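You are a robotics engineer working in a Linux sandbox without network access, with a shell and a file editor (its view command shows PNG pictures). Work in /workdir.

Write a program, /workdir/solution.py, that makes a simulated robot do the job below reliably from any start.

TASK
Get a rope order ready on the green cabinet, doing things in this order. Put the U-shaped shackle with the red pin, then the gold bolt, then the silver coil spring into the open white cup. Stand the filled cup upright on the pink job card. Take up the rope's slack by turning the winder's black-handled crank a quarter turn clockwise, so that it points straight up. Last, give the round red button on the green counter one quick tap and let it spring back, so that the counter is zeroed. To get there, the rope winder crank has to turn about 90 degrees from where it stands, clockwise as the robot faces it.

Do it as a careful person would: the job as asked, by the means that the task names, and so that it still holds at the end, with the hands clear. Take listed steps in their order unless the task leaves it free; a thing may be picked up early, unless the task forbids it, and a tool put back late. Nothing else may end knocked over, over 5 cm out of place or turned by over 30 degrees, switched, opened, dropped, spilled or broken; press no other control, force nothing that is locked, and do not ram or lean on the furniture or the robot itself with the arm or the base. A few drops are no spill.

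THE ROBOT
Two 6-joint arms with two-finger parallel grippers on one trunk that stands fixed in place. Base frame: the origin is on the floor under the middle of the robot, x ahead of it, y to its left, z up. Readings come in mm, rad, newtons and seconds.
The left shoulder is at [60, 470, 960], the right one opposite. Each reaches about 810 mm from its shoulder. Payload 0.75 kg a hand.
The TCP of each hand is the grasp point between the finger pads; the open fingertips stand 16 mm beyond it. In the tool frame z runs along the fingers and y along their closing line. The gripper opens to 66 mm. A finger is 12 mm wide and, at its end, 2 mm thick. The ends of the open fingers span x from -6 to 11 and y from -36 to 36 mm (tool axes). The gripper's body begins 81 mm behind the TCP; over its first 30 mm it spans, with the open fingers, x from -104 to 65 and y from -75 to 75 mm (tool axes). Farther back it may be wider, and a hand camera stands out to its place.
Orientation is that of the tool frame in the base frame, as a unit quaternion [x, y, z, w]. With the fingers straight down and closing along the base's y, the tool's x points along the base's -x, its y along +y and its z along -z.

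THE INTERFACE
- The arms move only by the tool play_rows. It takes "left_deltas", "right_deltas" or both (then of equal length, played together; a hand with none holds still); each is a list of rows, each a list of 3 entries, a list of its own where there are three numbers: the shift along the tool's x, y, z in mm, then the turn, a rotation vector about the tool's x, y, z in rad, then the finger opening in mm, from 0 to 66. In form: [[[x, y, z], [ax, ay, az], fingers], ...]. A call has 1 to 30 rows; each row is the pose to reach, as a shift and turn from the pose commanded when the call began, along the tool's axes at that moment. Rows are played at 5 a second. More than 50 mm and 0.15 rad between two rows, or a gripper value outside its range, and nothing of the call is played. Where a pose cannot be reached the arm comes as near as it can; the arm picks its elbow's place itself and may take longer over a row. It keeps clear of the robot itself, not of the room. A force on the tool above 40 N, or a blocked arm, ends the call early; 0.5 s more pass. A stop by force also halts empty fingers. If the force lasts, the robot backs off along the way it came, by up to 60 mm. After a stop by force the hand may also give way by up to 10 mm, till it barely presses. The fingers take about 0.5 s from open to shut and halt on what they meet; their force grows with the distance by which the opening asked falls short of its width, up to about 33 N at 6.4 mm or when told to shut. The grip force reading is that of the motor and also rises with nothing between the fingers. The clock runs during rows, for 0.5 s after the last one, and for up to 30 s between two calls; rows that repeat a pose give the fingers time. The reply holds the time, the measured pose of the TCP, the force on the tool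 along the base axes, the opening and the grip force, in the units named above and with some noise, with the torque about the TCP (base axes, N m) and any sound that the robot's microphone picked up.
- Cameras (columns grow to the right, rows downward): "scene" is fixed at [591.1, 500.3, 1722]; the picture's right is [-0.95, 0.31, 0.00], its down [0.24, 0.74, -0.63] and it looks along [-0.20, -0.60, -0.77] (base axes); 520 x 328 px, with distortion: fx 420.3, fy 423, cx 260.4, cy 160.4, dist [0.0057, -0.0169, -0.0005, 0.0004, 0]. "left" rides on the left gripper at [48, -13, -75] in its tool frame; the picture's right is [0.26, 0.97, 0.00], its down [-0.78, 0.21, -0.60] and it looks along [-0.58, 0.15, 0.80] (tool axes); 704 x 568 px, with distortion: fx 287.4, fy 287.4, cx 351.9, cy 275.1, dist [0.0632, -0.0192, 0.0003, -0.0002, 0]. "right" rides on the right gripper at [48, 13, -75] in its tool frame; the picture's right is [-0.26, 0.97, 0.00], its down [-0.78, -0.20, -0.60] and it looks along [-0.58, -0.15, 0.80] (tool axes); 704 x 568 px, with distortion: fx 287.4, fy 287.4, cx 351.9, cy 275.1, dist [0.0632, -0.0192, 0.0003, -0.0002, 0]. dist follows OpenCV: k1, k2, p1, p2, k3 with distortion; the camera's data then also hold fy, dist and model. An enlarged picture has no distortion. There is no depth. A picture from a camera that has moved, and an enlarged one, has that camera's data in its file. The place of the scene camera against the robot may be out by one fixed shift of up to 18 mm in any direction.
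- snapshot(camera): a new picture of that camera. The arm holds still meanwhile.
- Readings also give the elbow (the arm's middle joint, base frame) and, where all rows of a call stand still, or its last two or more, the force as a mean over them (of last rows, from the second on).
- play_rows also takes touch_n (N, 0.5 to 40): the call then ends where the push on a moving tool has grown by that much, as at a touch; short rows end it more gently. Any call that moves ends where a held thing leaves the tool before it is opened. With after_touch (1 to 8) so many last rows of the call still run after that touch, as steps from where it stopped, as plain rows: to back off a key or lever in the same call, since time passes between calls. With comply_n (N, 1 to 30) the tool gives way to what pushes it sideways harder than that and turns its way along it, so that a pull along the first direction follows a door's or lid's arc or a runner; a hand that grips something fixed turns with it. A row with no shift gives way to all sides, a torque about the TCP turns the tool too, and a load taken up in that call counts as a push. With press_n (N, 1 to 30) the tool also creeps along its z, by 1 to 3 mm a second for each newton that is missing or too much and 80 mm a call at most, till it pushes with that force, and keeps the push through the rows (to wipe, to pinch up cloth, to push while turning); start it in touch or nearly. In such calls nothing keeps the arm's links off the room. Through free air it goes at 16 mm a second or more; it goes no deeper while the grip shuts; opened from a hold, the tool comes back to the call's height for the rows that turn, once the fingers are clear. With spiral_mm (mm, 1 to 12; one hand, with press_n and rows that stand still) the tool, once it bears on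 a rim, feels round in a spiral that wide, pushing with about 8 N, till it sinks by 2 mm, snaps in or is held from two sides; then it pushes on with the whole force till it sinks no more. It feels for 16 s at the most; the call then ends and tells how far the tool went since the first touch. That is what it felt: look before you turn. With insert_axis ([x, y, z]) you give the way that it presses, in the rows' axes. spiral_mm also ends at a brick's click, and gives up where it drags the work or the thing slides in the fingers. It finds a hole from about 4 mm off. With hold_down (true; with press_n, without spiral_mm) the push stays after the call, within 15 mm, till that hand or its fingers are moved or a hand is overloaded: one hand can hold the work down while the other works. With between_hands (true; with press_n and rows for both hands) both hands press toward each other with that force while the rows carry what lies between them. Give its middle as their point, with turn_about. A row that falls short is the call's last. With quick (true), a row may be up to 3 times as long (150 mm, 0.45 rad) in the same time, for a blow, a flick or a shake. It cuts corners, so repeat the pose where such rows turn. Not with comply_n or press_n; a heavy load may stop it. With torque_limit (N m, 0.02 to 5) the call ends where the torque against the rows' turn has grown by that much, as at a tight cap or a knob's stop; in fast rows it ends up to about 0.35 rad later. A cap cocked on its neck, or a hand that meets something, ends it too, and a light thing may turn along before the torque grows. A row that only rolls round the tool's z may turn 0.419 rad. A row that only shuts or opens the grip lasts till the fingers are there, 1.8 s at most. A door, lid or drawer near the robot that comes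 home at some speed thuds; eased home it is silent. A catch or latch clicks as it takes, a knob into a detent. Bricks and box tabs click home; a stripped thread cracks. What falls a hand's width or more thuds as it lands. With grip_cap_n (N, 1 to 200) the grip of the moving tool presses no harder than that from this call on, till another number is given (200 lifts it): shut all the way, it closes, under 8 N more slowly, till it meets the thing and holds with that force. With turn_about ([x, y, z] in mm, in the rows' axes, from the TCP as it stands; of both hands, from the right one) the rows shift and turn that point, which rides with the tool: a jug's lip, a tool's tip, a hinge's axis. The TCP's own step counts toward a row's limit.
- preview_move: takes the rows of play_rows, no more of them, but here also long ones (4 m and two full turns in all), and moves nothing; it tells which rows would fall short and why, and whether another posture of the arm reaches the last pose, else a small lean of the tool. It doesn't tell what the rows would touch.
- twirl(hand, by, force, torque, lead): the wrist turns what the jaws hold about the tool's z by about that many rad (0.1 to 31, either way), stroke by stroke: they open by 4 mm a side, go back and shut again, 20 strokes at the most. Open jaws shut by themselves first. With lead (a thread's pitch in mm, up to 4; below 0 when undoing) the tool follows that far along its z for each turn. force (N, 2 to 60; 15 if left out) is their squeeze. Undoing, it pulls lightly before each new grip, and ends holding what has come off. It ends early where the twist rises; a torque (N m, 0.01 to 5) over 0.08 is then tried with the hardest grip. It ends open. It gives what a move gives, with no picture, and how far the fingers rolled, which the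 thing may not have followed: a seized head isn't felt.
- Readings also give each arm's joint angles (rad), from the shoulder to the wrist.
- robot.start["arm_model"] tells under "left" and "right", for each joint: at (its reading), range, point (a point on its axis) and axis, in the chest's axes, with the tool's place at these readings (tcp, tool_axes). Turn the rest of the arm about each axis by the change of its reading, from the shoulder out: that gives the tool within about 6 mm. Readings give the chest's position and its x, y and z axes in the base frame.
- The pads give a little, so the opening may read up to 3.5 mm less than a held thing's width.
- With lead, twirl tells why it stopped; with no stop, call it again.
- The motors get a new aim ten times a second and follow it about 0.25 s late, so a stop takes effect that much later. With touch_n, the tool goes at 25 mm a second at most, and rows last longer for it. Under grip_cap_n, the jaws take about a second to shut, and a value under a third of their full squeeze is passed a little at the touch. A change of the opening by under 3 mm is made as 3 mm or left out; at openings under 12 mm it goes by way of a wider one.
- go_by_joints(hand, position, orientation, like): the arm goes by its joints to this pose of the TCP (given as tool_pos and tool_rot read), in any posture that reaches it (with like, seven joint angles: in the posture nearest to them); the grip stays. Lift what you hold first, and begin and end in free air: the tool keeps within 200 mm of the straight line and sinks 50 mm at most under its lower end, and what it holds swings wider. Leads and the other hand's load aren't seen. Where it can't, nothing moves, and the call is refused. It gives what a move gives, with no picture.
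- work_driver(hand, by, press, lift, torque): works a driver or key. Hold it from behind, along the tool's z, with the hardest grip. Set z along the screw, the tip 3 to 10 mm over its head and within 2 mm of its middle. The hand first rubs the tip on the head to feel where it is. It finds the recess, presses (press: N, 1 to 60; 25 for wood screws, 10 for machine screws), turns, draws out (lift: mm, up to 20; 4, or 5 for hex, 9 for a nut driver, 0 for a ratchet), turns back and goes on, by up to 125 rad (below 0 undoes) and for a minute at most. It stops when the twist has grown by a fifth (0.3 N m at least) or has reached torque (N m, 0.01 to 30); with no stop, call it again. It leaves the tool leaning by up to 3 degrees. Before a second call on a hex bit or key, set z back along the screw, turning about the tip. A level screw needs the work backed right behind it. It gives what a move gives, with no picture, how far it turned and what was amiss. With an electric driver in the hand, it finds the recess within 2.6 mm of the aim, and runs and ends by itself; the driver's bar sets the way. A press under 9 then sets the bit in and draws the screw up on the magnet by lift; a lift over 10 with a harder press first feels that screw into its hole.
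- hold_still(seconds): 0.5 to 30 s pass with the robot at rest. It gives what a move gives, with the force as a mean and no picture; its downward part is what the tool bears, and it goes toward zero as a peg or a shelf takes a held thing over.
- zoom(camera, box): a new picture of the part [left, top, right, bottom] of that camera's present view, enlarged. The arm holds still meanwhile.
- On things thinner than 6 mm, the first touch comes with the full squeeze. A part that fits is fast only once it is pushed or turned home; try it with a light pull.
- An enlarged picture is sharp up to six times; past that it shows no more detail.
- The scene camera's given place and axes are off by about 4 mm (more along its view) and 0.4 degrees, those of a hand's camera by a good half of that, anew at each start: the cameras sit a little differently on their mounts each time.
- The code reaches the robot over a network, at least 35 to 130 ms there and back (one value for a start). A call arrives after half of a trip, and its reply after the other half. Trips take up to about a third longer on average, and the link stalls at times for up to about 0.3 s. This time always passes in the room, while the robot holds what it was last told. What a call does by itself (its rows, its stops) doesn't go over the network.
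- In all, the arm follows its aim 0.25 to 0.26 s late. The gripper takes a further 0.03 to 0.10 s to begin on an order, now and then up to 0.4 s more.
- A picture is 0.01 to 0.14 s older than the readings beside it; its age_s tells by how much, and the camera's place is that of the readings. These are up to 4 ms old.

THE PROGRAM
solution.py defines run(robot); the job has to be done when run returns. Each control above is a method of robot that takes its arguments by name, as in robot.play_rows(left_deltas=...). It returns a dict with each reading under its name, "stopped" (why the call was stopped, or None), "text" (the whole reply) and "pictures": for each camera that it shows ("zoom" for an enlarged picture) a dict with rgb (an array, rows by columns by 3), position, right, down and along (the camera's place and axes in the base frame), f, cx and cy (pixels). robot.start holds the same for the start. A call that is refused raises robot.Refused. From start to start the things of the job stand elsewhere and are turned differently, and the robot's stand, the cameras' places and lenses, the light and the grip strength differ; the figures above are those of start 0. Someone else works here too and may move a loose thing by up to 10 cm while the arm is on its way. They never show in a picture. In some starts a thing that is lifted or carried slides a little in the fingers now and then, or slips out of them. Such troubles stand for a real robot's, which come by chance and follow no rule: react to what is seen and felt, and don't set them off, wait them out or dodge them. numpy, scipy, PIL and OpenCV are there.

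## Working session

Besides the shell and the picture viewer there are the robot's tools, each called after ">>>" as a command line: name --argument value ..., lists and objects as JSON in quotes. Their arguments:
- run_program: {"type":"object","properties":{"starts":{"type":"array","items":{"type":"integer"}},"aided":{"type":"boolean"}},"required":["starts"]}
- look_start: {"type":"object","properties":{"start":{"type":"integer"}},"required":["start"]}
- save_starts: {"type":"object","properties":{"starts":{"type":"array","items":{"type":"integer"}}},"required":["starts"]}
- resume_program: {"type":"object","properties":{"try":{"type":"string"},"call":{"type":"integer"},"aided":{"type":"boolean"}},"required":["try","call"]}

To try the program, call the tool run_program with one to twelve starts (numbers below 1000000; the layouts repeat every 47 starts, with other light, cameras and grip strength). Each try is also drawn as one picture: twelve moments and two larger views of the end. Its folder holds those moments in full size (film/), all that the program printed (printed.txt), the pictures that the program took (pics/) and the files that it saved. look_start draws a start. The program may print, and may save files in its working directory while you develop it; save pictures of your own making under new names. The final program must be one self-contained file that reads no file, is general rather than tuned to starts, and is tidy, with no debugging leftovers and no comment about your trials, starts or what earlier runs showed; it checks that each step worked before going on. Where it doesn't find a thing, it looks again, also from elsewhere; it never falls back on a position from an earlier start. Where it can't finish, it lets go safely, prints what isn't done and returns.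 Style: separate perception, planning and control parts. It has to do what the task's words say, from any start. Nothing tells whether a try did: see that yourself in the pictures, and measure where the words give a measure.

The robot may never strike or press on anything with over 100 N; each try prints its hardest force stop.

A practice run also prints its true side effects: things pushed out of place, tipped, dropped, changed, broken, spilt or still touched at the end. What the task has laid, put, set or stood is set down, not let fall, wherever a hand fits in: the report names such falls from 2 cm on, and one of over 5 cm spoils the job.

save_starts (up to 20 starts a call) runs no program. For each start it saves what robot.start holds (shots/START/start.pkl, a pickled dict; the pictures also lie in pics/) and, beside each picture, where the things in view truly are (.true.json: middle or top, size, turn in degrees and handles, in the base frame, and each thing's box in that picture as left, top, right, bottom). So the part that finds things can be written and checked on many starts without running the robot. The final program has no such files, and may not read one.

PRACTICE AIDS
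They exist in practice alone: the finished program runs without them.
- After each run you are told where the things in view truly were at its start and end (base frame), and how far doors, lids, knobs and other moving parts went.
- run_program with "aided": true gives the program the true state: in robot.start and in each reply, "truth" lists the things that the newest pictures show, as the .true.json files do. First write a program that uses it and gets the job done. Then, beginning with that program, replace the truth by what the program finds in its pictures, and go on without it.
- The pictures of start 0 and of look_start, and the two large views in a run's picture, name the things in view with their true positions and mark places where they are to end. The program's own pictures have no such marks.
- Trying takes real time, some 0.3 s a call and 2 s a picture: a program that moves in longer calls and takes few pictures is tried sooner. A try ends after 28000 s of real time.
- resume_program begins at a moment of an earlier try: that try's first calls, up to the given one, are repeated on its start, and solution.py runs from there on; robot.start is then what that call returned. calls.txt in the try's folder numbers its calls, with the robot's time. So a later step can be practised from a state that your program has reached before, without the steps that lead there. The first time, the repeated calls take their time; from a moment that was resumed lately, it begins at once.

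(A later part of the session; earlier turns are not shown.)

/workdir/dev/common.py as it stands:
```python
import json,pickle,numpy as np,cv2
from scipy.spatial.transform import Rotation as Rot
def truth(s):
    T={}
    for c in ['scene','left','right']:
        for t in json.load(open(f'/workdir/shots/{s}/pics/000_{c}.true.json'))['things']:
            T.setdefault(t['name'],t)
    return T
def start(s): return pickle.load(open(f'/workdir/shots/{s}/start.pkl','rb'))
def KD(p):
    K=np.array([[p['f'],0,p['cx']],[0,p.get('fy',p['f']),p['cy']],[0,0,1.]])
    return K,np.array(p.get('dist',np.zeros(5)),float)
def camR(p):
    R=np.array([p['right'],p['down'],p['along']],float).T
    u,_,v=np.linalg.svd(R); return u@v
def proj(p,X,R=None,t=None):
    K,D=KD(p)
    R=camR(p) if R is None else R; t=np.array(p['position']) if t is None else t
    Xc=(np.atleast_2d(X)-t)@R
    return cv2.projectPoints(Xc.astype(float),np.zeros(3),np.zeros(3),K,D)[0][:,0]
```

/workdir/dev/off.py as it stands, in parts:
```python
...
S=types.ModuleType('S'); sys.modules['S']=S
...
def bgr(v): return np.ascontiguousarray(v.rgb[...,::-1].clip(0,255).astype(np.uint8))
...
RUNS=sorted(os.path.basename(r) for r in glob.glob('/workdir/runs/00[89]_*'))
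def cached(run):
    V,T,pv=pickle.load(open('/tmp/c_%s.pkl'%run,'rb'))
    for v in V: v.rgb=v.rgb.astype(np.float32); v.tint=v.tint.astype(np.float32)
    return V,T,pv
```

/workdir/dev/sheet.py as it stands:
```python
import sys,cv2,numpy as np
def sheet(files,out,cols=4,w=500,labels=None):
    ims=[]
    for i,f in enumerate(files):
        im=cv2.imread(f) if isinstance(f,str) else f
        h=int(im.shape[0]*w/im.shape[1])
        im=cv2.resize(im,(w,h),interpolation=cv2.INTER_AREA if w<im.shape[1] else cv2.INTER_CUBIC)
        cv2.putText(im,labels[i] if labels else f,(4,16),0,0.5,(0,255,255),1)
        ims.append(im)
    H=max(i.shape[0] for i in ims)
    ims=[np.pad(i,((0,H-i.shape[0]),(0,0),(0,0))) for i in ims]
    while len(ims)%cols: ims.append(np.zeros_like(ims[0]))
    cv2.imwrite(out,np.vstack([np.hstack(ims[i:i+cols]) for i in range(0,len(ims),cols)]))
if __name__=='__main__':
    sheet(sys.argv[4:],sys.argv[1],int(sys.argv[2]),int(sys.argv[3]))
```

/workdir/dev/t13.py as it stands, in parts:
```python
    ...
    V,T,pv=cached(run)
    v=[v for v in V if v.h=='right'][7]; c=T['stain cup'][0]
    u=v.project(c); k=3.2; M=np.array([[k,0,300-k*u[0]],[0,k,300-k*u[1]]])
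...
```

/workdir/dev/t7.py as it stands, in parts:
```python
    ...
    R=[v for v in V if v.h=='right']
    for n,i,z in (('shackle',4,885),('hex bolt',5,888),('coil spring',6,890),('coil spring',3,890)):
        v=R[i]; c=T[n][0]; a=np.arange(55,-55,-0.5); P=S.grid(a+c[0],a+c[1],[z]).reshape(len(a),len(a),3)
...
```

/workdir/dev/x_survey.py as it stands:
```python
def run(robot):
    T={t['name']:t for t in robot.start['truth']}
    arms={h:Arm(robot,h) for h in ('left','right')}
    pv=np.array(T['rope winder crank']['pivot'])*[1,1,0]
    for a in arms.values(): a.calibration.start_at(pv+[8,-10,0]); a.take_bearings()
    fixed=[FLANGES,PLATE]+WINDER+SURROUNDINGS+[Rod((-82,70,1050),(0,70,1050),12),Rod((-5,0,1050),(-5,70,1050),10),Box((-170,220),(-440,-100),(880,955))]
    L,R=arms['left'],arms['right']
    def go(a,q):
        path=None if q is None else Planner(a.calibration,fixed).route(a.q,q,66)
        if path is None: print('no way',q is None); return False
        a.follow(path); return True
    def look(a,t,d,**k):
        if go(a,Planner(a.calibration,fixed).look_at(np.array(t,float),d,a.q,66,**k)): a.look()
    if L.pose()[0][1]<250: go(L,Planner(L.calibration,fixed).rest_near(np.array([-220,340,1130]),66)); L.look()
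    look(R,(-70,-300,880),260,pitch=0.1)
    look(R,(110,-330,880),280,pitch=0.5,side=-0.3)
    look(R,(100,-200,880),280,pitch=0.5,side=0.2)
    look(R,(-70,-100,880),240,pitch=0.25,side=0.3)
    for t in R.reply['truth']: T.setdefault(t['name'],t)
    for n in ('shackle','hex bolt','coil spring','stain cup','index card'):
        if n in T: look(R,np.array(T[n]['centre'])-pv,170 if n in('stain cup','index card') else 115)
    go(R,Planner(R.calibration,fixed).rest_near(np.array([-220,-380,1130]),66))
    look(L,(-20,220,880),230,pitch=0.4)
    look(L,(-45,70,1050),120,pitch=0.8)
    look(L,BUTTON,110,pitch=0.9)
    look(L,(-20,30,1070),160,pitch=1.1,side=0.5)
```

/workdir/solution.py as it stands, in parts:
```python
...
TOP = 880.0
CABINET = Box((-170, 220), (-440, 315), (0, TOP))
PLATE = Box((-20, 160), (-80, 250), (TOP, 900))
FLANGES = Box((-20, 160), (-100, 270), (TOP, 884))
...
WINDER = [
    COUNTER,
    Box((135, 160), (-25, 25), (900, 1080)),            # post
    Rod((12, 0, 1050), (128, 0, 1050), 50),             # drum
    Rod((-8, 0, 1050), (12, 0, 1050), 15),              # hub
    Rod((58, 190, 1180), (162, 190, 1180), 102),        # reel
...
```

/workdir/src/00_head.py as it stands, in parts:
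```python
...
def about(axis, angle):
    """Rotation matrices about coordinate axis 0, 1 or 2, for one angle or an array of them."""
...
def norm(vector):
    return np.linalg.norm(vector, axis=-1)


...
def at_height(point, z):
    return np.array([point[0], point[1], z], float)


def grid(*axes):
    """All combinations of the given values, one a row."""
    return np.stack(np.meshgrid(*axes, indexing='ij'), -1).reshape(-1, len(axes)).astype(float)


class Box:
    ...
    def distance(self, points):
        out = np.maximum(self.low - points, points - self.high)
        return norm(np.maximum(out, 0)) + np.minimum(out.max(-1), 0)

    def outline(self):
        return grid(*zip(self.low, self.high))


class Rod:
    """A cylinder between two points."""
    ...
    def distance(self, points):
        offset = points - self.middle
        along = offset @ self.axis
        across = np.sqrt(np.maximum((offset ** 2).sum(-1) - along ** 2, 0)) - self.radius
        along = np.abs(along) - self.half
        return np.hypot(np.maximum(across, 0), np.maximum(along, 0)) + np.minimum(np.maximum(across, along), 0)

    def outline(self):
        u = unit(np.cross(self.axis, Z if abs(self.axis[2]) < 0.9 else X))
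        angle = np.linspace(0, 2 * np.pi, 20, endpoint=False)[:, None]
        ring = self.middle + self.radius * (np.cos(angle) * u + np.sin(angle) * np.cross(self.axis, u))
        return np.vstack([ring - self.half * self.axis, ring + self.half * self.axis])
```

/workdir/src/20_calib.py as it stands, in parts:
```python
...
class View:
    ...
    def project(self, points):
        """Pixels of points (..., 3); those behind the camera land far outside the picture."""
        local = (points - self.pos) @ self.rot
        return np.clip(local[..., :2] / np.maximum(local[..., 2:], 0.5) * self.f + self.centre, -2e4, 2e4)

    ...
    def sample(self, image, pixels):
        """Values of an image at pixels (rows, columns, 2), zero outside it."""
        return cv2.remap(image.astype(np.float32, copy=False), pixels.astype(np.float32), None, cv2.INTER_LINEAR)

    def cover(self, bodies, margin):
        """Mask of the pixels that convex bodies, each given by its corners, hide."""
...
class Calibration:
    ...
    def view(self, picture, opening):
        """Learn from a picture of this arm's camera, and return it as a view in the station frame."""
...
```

View /workdir/view/a.png

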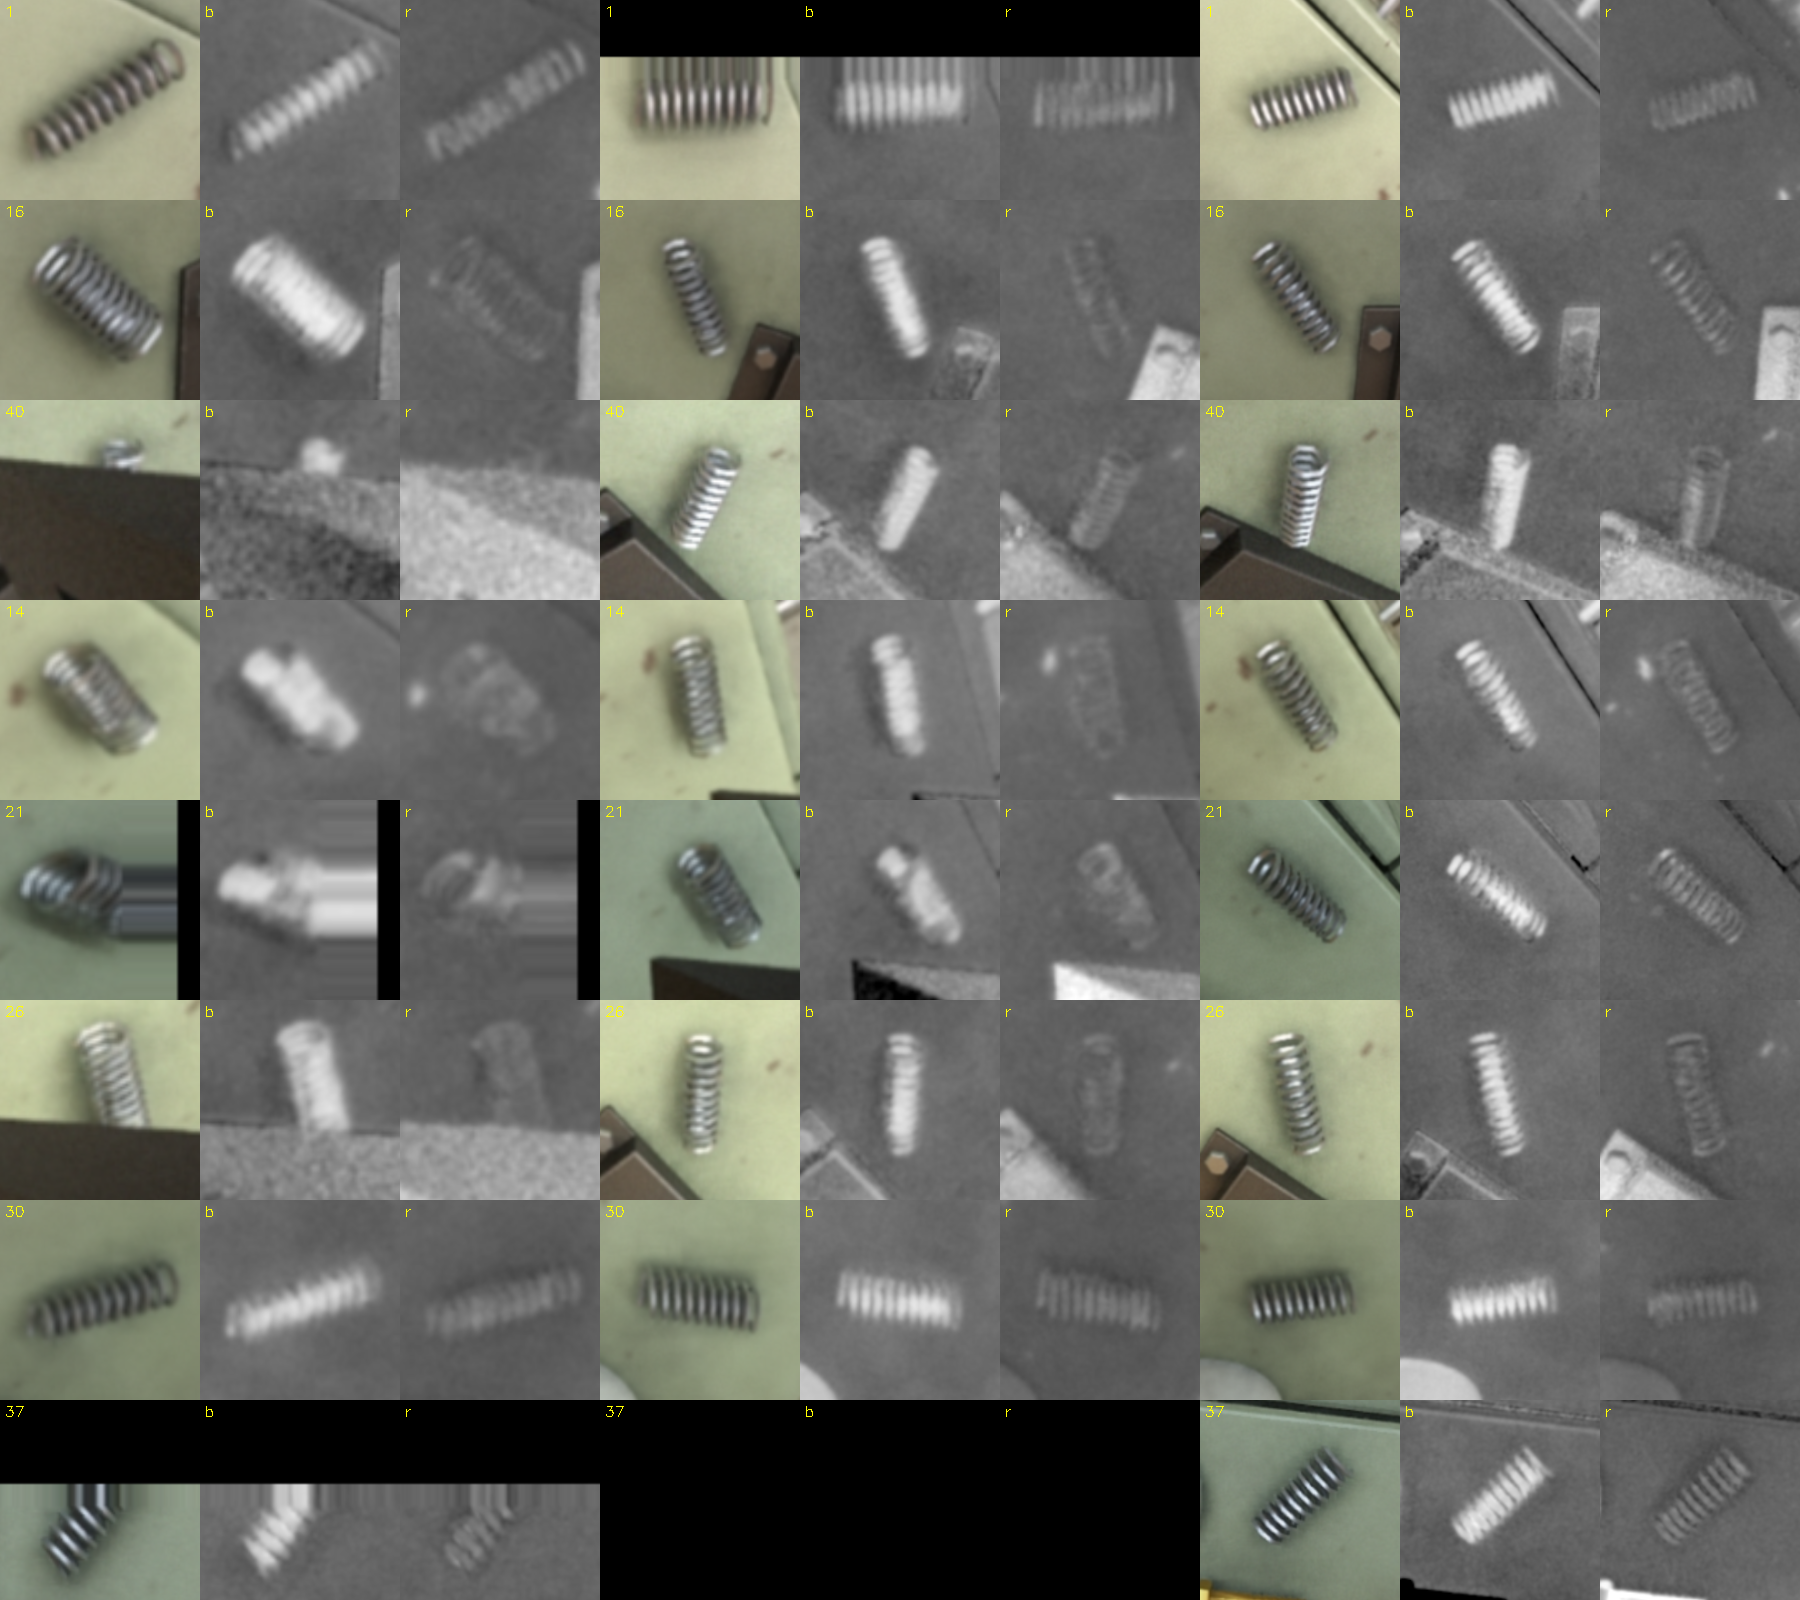

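```bash
cd /workdir; cat > src/25_things.py <<'E'

# ======================================================================================
# Perception: the loose things
# ======================================================================================
def cone(height, foot, top):
    return np.vstack([Rod((0, 0, 0), Z * 0.01, foot).outline(), Rod(Z * height, Z * (height - 0.01), top).outline()])


@dataclass(eq=False)
class Kind:
    """A kind of thing. Its own frame has x along it and the origin on the surface under its middle."""
    name: str
    colour: str
    outline: np.ndarray         # corners of the convex part that has this colour
    turns: float                # the angle after which that part looks the same again
    rods: tuple = ()            # its whole body: start, end, radius


SHACKLE = Kind('shackle', 'red', Rod((-24.5, -26, 6), (-24.5, 26, 6), 6).outline(), 2 * np.pi,
               (((-24.5, -26, 6), (-24.5, 26, 6), 6), ((-20, -17, 5), (14, -17, 5), 5),
                ((-20, 17, 5), (14, 17, 5), 5), ((14, -17, 5), (26, -6, 5), 5), ((14, 17, 5), (26, 6, 5), 5)))
BOLT = Kind('bolt', 'gold', Rod((-31, 0, 8), (31, 0, 8), 6.5).outline(), np.pi,
            (((-32, 0, 9), (32, 0, 9), 10),))
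SPRING = Kind('spring', 'silver', Rod((-27, 0, 9), (27, 0, 9), 9).outline(), np.pi,
              (((-28, 0, 10), (28, 0, 10), 10),))
CUP = Kind('cup', 'white', cone(60, 50, 55), 0, (((0, 0, 0), (0, 0, 60), 55),))
FILTER = Kind('oil filter', 'white', cone(72, 37, 35), 0, (((0, 0, 0), (0, 0, 76), 39),))
CARD = Kind('card', 'pink', grid((-63.5, 63.5), (-38, 38), [1.5]), np.pi)


@dataclass(eq=False)
class Thing:
    kind: Kind
    pos: np.ndarray
    yaw: float = 0.0
    seen: float = 1.0           # the share of it that was in view
    error: float = 0.0          # how far off its place may be

    def placed(self, points):
        return np.array(points, float) @ about(2, self.yaw).T + self.pos

    def solids(self):
        return [Rod(*self.placed([start, end]), radius) for start, end, radius in self.kind.rods]


def colours(view):
    red, blue, light = np.moveaxis(view.tint, -1, 0)
    neutral = np.abs(red - 0.04) < 0.13
    return {'red': (red > 0.55) & (blue < 0.25) & (blue > -0.3) & (light > -1.9),
            'gold': (red > 0.08) & (red < 0.6) & (blue < -0.25) & (light > -1.2),
            'pink': (red > 0.17) & (red < 0.6) & (blue > 0.2) & (light > -0.9),
            'white': neutral & (blue > 0.065) & (light > -0.65),
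            'silver': neutral & (cv2.GaussianBlur(blue, (0, 0), 1.2) > 0.05) & (light > -1.3)}


class Finder:
    """Finds things in a view by fitting their outlines to the pixels of their colour."""

    def __init__(self, view, hidden):
        self.view, self.colours = view, colours(view)
        self.free = view.valid & ~view.cover([s.outline() for s in WINDER + hidden], 3)
        beyond = ~view.cover([grid((-175, 600), (-445, 330), (TOP, TOP + 1))], 0)
        self.grey = view.cover([PLATE.outline(), FLANGES.outline()], 2) | beyond

    def evidence(self, kind, hidden):
        """1 where a pixel has the thing's colour, -1 where the thing is plainly not, 0 where it might be hidden."""
        own = self.colours[kind.colour]
        unknown = ~self.free | (self.view.cover([s.outline() for s in hidden], 2))
        if kind.colour in ('white', 'silver'):
            unknown |= self.grey & (self.view.tint[..., 1] > -0.15) & (self.view.tint[..., 0] > -0.05)
        return np.where(unknown, 0, np.where(own, 1, -1)).astype(np.float32)

    def silhouette(self, thing, evidence, margin=0):
        """Evidence inside the thing's outline, and the outline's whole area, in pixels."""
        hull = cv2.convexHull(self.view.project(thing.placed(thing.kind.outline)).astype(np.float32))[:, 0]
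        low = np.clip(hull.min(0) - margin - 1, 0, self.view.size).astype(int)
        high = np.clip(hull.max(0) + margin + 2, 0, self.view.size).astype(int)
        window = evidence[low[1]:high[1], low[0]:high[0]]
        mask = np.zeros(window.shape, np.uint8)
        if mask.size:
            cv2.fillConvexPoly(mask, ((hull - low) * 8).astype(np.int32), 1, cv2.LINE_8, 3)
            if margin:
                mask = cv2.dilate(mask, np.ones((2 * margin + 1,) * 2, np.uint8)) - mask
        return window[mask > 0], cv2.contourArea(hull)

    def seeds(self, kind, evidence, count=4):
        """The places on the top that show most of the colour."""
        xs, ys = np.arange(-168, 216, 3.0), np.arange(-438, 316, 3.0)
        middle = kind.outline.mean(0)
        cells = grid(xs, ys, [TOP + middle[2]]).reshape(len(xs), len(ys), 3)
        width = np.ptp(kind.outline[:, :2], axis=0).min() / 3
        blurred = [cv2.GaussianBlur(self.view.sample(evidence > 0, self.view.project(cells)), (0, 0), k * width)
                   for k in (0.4, 1.0)]
        score = blurred[0] - 0.6 * blurred[1]
        peaks = (score == ndimage.maximum_filter(score, int(2 * width) + 7)) & (score > 0.12)
        return cells[peaks][np.argsort(-score[peaks])[:count]] - middle[2] * Z

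    def fit(self, kind, seed, evidence):
        """The thing's best fitting pose near a seed."""
        middle = kind.outline.mean(0) * [1, 1, 0]

        def posed(p):
            return Thing(kind, at_height(p, TOP) - about(2, p[2] / 30) @ middle, p[2] / 30)

        def score(p):
            return self.silhouette(posed(p), evidence)[0].sum()

        pose = max((np.r_[seed[:2], 30 * yaw] for yaw in np.arange(0, min(kind.turns, np.pi) + 0.01, 0.3)), key=score)
        ways = np.array([way for way in grid(*[(-1, 0, 1)] * 3) if 0 < np.abs(way).sum() < 3 and (kind.turns or not way[2])])
        best = score(pose)
        for step in (8, 4, 2, 1, 0.5):
            for _ in range(8):
                scores = [score(pose + step * way) for way in ways]
                if max(scores) <= best:
                    break
                pose, best = pose + step * ways[np.argmax(scores)], max(scores)
        return posed(pose)

    def turn_shackle(self, shackle):
        """Choose the side of the pin on which the silver bow lies."""
        other = Thing(SHACKLE, shackle.placed([-49, 0, 0]), shackle.yaw + np.pi)
        bow = np.vstack([np.linspace(start, end, 12) for start, end, _ in SHACKLE.rods[1:]])
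        silver = np.where(self.free, np.where(self.colours['silver'], 1, -1), 0)
        return max((shackle, other), key=lambda t: self.view.sample(silver, self.view.project(t.placed(bow))[None]).sum())

    def find(self, kind, others=()):
        """The thing, or None. `others` are things known to be in this view."""
        evidence = self.evidence(kind, [s for other in others if other.kind is not kind for s in other.solids()])
        best, best_score = None, 0
        for seed in self.seeds(kind, evidence):
            thing = self.fit(kind, seed, evidence)
            inside, area = self.silhouette(thing, evidence)
            around, _ = self.silhouette(thing, evidence, int(np.sqrt(area) / 8) + 2)
            known = np.count_nonzero(inside)
            if known < 60 or np.count_nonzero(around) < 0.2 * len(around):
                continue
            fill, spill = (inside > 0).sum() / known, (around > 0).sum() / np.count_nonzero(around)
            seen = min(known / area, 1)
            if fill > 0.7 and spill < 0.35 and seen > 0.3 and CABINET.distance(thing.pos) < 5:
                score = (fill - spill) * np.sqrt(seen)
                if score > best_score:
                    best, best_score = self.turn_shackle(thing) if kind is SHACKLE else thing, score
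                    ray = self.view.pos - thing.pos
                    best.seen, best.error = seen, ray @ ray / ray[2] / 150 + 60 * max(0.9 - seen, 0)
                    best.dbg = (fill, spill)
        return best
E
cd dev; cat > t15.py <<'E'
from off import *
import time
N={S.SHACKLE:'shackle',S.BOLT:'hex bolt',S.CUP:'stain cup',S.FILTER:'new oil filter',S.CARD:'index card',S.SPRING:'coil spring'}
R={k:[] for k in N}; t0=time.time(); nv=0; bad=[]
for run in RUNS:
    V,T,pv=cached(run)
    for v in V:
        F=S.Finder(v,[S.Rod((-82,70,1050),(0,70,1050),12)]); found=[]; nv+=1
        for k,n in N.items():
            t=F.find(k,found); c,y=T[n]
            u=v.project(c); vis=0<u[0]<704 and 0<u[1]<568 and F.free[int(u[1]),int(u[0])]
            if t:
                found.append(t); e=t.pos[:2]-c[:2]; dy=(np.degrees(t.yaw)-y+np.degrees(k.turns)/2)%max(np.degrees(k.turns),1e-9)-np.degrees(k.turns)/2
                R[k].append((np.hypot(*e),abs(dy),t.seen,t.error,*t.dbg))
                if np.hypot(*e)>t.error+2 or abs(dy)>8: print(v.name,n,'err',e,'%.0f'%dy,'seen %.2f err %.1f fill %.2f spill %.2f'%(t.seen,t.error,*t.dbg))
            elif vis and S.norm(c-v.pos)<450: print(v.name,n,'MISSED at',u.round(),'%.0f'%S.norm(c-v.pos))
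print((time.time()-t0)/nv)
for k,r in R.items():
    r=np.array(r); w=r[r[:,2]>0.9]; print(k.name,len(r),len(w),'err',np.percentile(w[:,0],[50,90,100]),'yaw',np.percentile(w[:,1],[50,90,100]),'fill',np.percentile(w[:,4],[0,10,50]),'spill',np.percentile(w[:,5],[50,90,100]))
E
python3 t15.py
```

```text
start1/007_right stain cup err [  96. -166.] 0 seen 0.64 err 19.0 fill 0.85 spill 0.04
start1/007_right new oil filter err [-82. 138.] 0 seen 0.70 err 15.4 fill 0.96 spill 0.16
start1/007_right coil spring MISSED at [524.  91.] 377
start1/021_right stain cup err [ 101. -143.] 0 seen 1.00 err 5.4 fill 0.75 spill 0.01
start1/021_right new oil filter MISSED at [362. 369.] 381
start1/035_right stain cup err [  93. -165.] 0 seen 0.75 err 11.9 fill 0.85 spill 0.03
start1/035_right new oil filter MISSED at [319. 277.] 290
start1/035_right coil spring err [123.5 -36. ] -32 seen 0.30 err 38.2 fill 0.87 spill 0.12
start16/007_right stain cup err [  65.  -103.5] 0 seen 0.85 err 7.4 fill 0.75 spill 0.02
start16/007_right new oil filter MISSED at [422. 291.] 442
start16/017_right stain cup err [  77. -111.] 0 seen 0.43 err 33.9 fill 0.92 spill 0.05
start16/021_right coil spring err [132.5 -97.5] -41 seen 0.47 err 28.6 fill 0.95 spill 0.17
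start40/007_right coil spring err [ 278. -196.] -22 seen 0.74 err 15.2 fill 0.98 spill 0.24
start40/010_right stain cup err [  47. -143.] 0 seen 1.00 err 4.1 fill 0.70 spill 0.00
start40/010_right new oil filter err [-47.5 140.5] 0 seen 0.77 err 11.9 fill 0.99 spill 0.30
start40/010_right coil spring err [ 218. -132.] -14 seen 0.44 err 32.2 fill 0.94 spill 0.02
start40/031_right hex bolt err [303.  459.5] 76 seen 1.00 err 13.5 fill 0.72 spill 0.15
start40/035_right stain cup err [  46. -138.] 0 seen 1.00 err 3.6 fill 0.70 spill 0.00
start40/035_right new oil filter MISSED at [374. 280.] 315
start14/005_left coil spring err [-10.5 361. ] -81 seen 0.98 err 2.1 fill 0.99 spill 0.22
start14/016_right new oil filter err [-4.5 -0.5] 0 seen 0.96 err 2.5 fill 0.99 spill 0.05
start14/023_right stain cup err [   2.  -137.5] 0 seen 1.00 err 4.0 fill 0.72 spill 0.00
start14/023_right new oil filter err [  5.5 135.5] 0 seen 0.45 err 32.8 fill 0.94 spill 0.17
start14/023_right coil spring err [355. -99.] -54 seen 0.40 err 38.1 fill 0.98 spill 0.06
start14/026_right stain cup err [   1. -156.] 0 seen 0.41 err 33.4 fill 0.92 spill 0.05
start14/026_right new oil filter MISSED at [ 39. 263.] 343
start14/030_right new oil filter err [  1.5 155.5] 0 seen 0.32 err 38.8 fill 0.95 spill 0.08
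start14/037_right shackle MISSED at [200.  27.] 248
start14/045_left stain cup err [   0.  -132.5] 0 seen 0.62 err 26.7 fill 0.96 spill 0.32
start21/005_left coil spring err [-21.  298.5] -89 seen 0.85 err 5.4 fill 1.00 spill 0.06
start21/016_right stain cup err [  65. -145.] 0 seen 1.00 err 2.7 fill 0.71 spill 0.01
start21/016_right new oil filter MISSED at [244.  97.] 298
start21/023_right shackle err [-4.55  1.99] 0 seen 1.00 err 1.6 fill 0.94 spill 0.01
start21/023_right hex bolt err [-5.5  6. ] -1 seen 0.99 err 2.0 fill 0.83 spill 0.05
start21/023_right coil spring err [ 241.5 -299.5] -85 seen 0.73 err 14.0 fill 0.99 spill 0.24
start21/037_right stain cup err [  70.5 -153. ] 0 seen 1.00 err 3.3 fill 0.70 spill 0.00
start21/037_right new oil filter MISSED at [397. 305.] 304
start21/049_left new oil filter err [-75. 164.] 0 seen 0.64 err 24.0 fill 0.97 spill 0.18
start26/005_right shackle err [-5.97 -0.49] 0 seen 1.00 err 2.2 fill 0.84 spill 0.00
start26/005_right hex bolt err [-6.  0.] -0 seen 1.00 err 2.3 fill 0.81 spill 0.06
start26/005_right stain cup err [-6.   0.5] 0 seen 1.00 err 4.0 fill 0.97 spill 0.00
start26/005_right index card err [-6.5  0. ] -0 seen 1.00 err 2.7 fill 0.98 spill 0.00
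start26/009_right stain cup err [-8.5  0.5] 0 seen 0.96 err 3.1 fill 0.99 spill 0.01
start26/009_right new oil filter err [-12.  -1.] 0 seen 1.00 err 2.9 fill 0.99 spill 0.03
start26/009_right index card MISSED at [290.  14.] 321
start26/012_right new oil filter err [-6. -1.] 0 seen 0.97 err 2.6 fill 0.99 spill 0.03
start26/033_right new oil filter err [-5.  0.] 0 seen 1.00 err 2.6 fill 0.98 spill 0.03
start26/038_left coil spring err [-102.5   90. ] 44 seen 0.73 err 14.2 fill 0.92 spill 0.32
start26/042_left coil spring MISSED at [240.  43.] 375
start30/009_right stain cup err [ 126. -246.] 0 seen 0.35 err 37.5 fill 0.78 spill 0.04
start30/012_right stain cup err [ 120.5 -245. ] 0 seen 0.99 err 3.5 fill 0.72 spill 0.01
start30/012_right new oil filter err [-98.5 226.5] 0 seen 0.37 err 34.9 fill 0.98 spill 0.08
start30/016_right stain cup err [ 122. -225.] 0 seen 1.00 err 3.0 fill 0.75 spill 0.02
start30/016_right new oil filter err [-125.5  228. ] 0 seen 0.62 err 20.2 fill 0.99 spill 0.27
start30/016_right coil spring err [178.  28.] -90 seen 0.54 err 25.8 fill 0.95 spill 0.06
start30/023_right shackle MISSED at [350. 156.] 228
start30/023_right stain cup err [ 125. -247.] 0 seen 0.69 err 18.0 fill 0.96 spill 0.06
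start30/023_right new oil filter MISSED at [288. 372.] 391
start30/026_right shackle MISSED at [250.  66.] 225
start30/036_right stain cup err [ 118.  -249.5] 0 seen 0.85 err 6.2 fill 0.80 spill 0.02
start30/036_right new oil filter MISSED at [325. 286.] 308
start30/036_right coil spring err [70. -6.] -36 seen 0.84 err 7.1 fill 0.92 spill 0.19
start30/052_left hex bolt err [330. 277.] -3 seen 0.34 err 41.1 fill 0.95 spill 0.15
start37/005_right coil spring err [-4. -1.] 9 seen 0.33 err 36.5 fill 0.88 spill 0.03
start37/033_right coil spring err [336.5  -8.5] 55 seen 0.59 err 22.5 fill 0.95 spill 0.17
start37/042_left coil spring err [236. -90.] -60 seen 0.59 err 31.5 fill 0.91 spill 0.15
start4/019_right hex bolt err [293.  353.5] 54 seen 0.40 err 38.3 fill 1.00 spill 0.10
start4/045_left hex bolt err [291. 134.] 48 seen 0.42 err 37.3 fill 0.99 spill 0.17
start4/049_left coil spring err [ 38.5 327. ] -88 seen 0.36 err 34.3 fill 0.82 spill 0.01
start46/009_right shackle MISSED at [344.  34.] 319
start46/009_right stain cup err [-14.   3.] 0 seen 0.95 err 4.3 fill 0.96 spill 0.01
start46/009_right index card err [-14.5  -0.5] -0 seen 1.00 err 2.6 fill 0.99 spill 0.01
start46/012_right hex bolt err [235.5 177.5] 12 seen 0.55 err 28.0 fill 0.95 spill 0.09
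start46/012_right stain cup err [-15.   1.] 0 seen 0.79 err 10.3 fill 0.97 spill 0.01
start46/012_right new oil filter err [-19.   0.] 0 seen 1.00 err 2.8 fill 0.98 spill 0.02
start46/016_right new oil filter err [-7. -1.] 0 seen 0.89 err 2.9 fill 0.98 spill 0.03
start46/016_right coil spring MISSED at [589.  53.] 409
start46/019_right coil spring MISSED at [385. 142.] 316
start46/023_right shackle MISSED at [350. 135.] 219
start46/026_right coil spring MISSED at [513. 143.] 261
start46/030_right coil spring MISSED at [357. 135.] 221
start46/033_right new oil filter MISSED at [33. 20.] 227
start46/052_left new oil filter err [  2. 174.] 0 seen 0.34 err 40.4 fill 0.99 spill 0.18
start9/009_right hex bolt MISSED at [460.  93.] 337
start9/019_right hex bolt err [339.5 334. ] -50 seen 0.41 err 38.0 fill 0.99 spill 0.14
start9/023_right hex bolt MISSED at [462. 163.] 242
start9/045_left coil spring err [ 191. -428.] 54 seen 1.00 err 12.1 fill 0.80 spill 0.09
0.13449584828676098
shackle 39 31 err [1.76 3.77 9.2 ] yaw [0.66 1.82 3.91] fill [0.74 0.81 0.85] spill [0.   0.01 0.01]
bolt 41 29 err [  2.12   6.26 550.41] yaw [ 1.1   2.42 76.26] fill [0.71 0.75 0.84] spill [0.07 0.1  0.15]
cup 93 44 err [  2.   156.39 273.03] yaw [0. 0. 0.] fill [0.7  0.72 0.98] spill [0.01 0.02 0.22]
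oil filter 61 31 err [ 2.24  5.   19.  ] yaw [0. 0. 0.] fill [0.96 0.97 0.98] spill [0.03 0.04 0.05]
card 60 36 err [ 1.27  4.8  14.51] yaw [0.24 0.55 0.72] fill [0.9  0.95 0.99] spill [0.   0.01 0.04]
spring 51 24 err [  2.28   4.43 468.68] yaw [ 1.59  5.38 80.52] fill [0.74 0.8  0.87] spill [0.02 0.08 0.22]
```

```bash
cd /workdir/dev; cat > t16.py <<'E'
from off import *
out=[];lab=[]
N={'shackle':'red','hex bolt':'gold','stain cup':'white','coil spring':'silver','index card':'pink','new oil filter':'white'}
for run,name,n in eval(sys.argv[1]):
    V,T,pv=cached([r for r in RUNS if r.endswith('start%d'%run)][0]); v=[v for v in V if name in v.name][0]
    c=T[n][0]; u=v.project(c); k=300/((110 if n in('shackle','hex bolt','coil spring') else 220)*v.f/S.norm(c-v.pos)); M=np.array([[k,0,150-k*u[0]],[0,k,150-k*u[1]]])
    w=lambda im: cv2.warpAffine(im,M,(300,300))
    F=S.Finder(v,[]); e=F.evidence([k for k in(S.SHACKLE,S.BOLT,S.CUP,S.SPRING,S.CARD) if k.colour==N[n]][0],[])
    out+= [w(bgr(v)),w(cv2.cvtColor((e*127+127).astype(np.uint8),cv2.COLOR_GRAY2BGR))]; lab+=[v.name,'']
sheet(out,'../view/a.png',6,300,lab)
E
python3 t16.py "[(30,'023','shackle'),(46,'023','shackle'),(14,'037','shackle'),(9,'023','hex bolt'),(46,'030','coil spring'),(46,'019','coil spring'),(1,'007','coil spring'),(26,'009','index card'),(46,'033','new oil filter'),(1,'021','new oil filter'),(1,'007','stain cup'),(40,'010','stain cup')]"
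```

```text
(no output)
```

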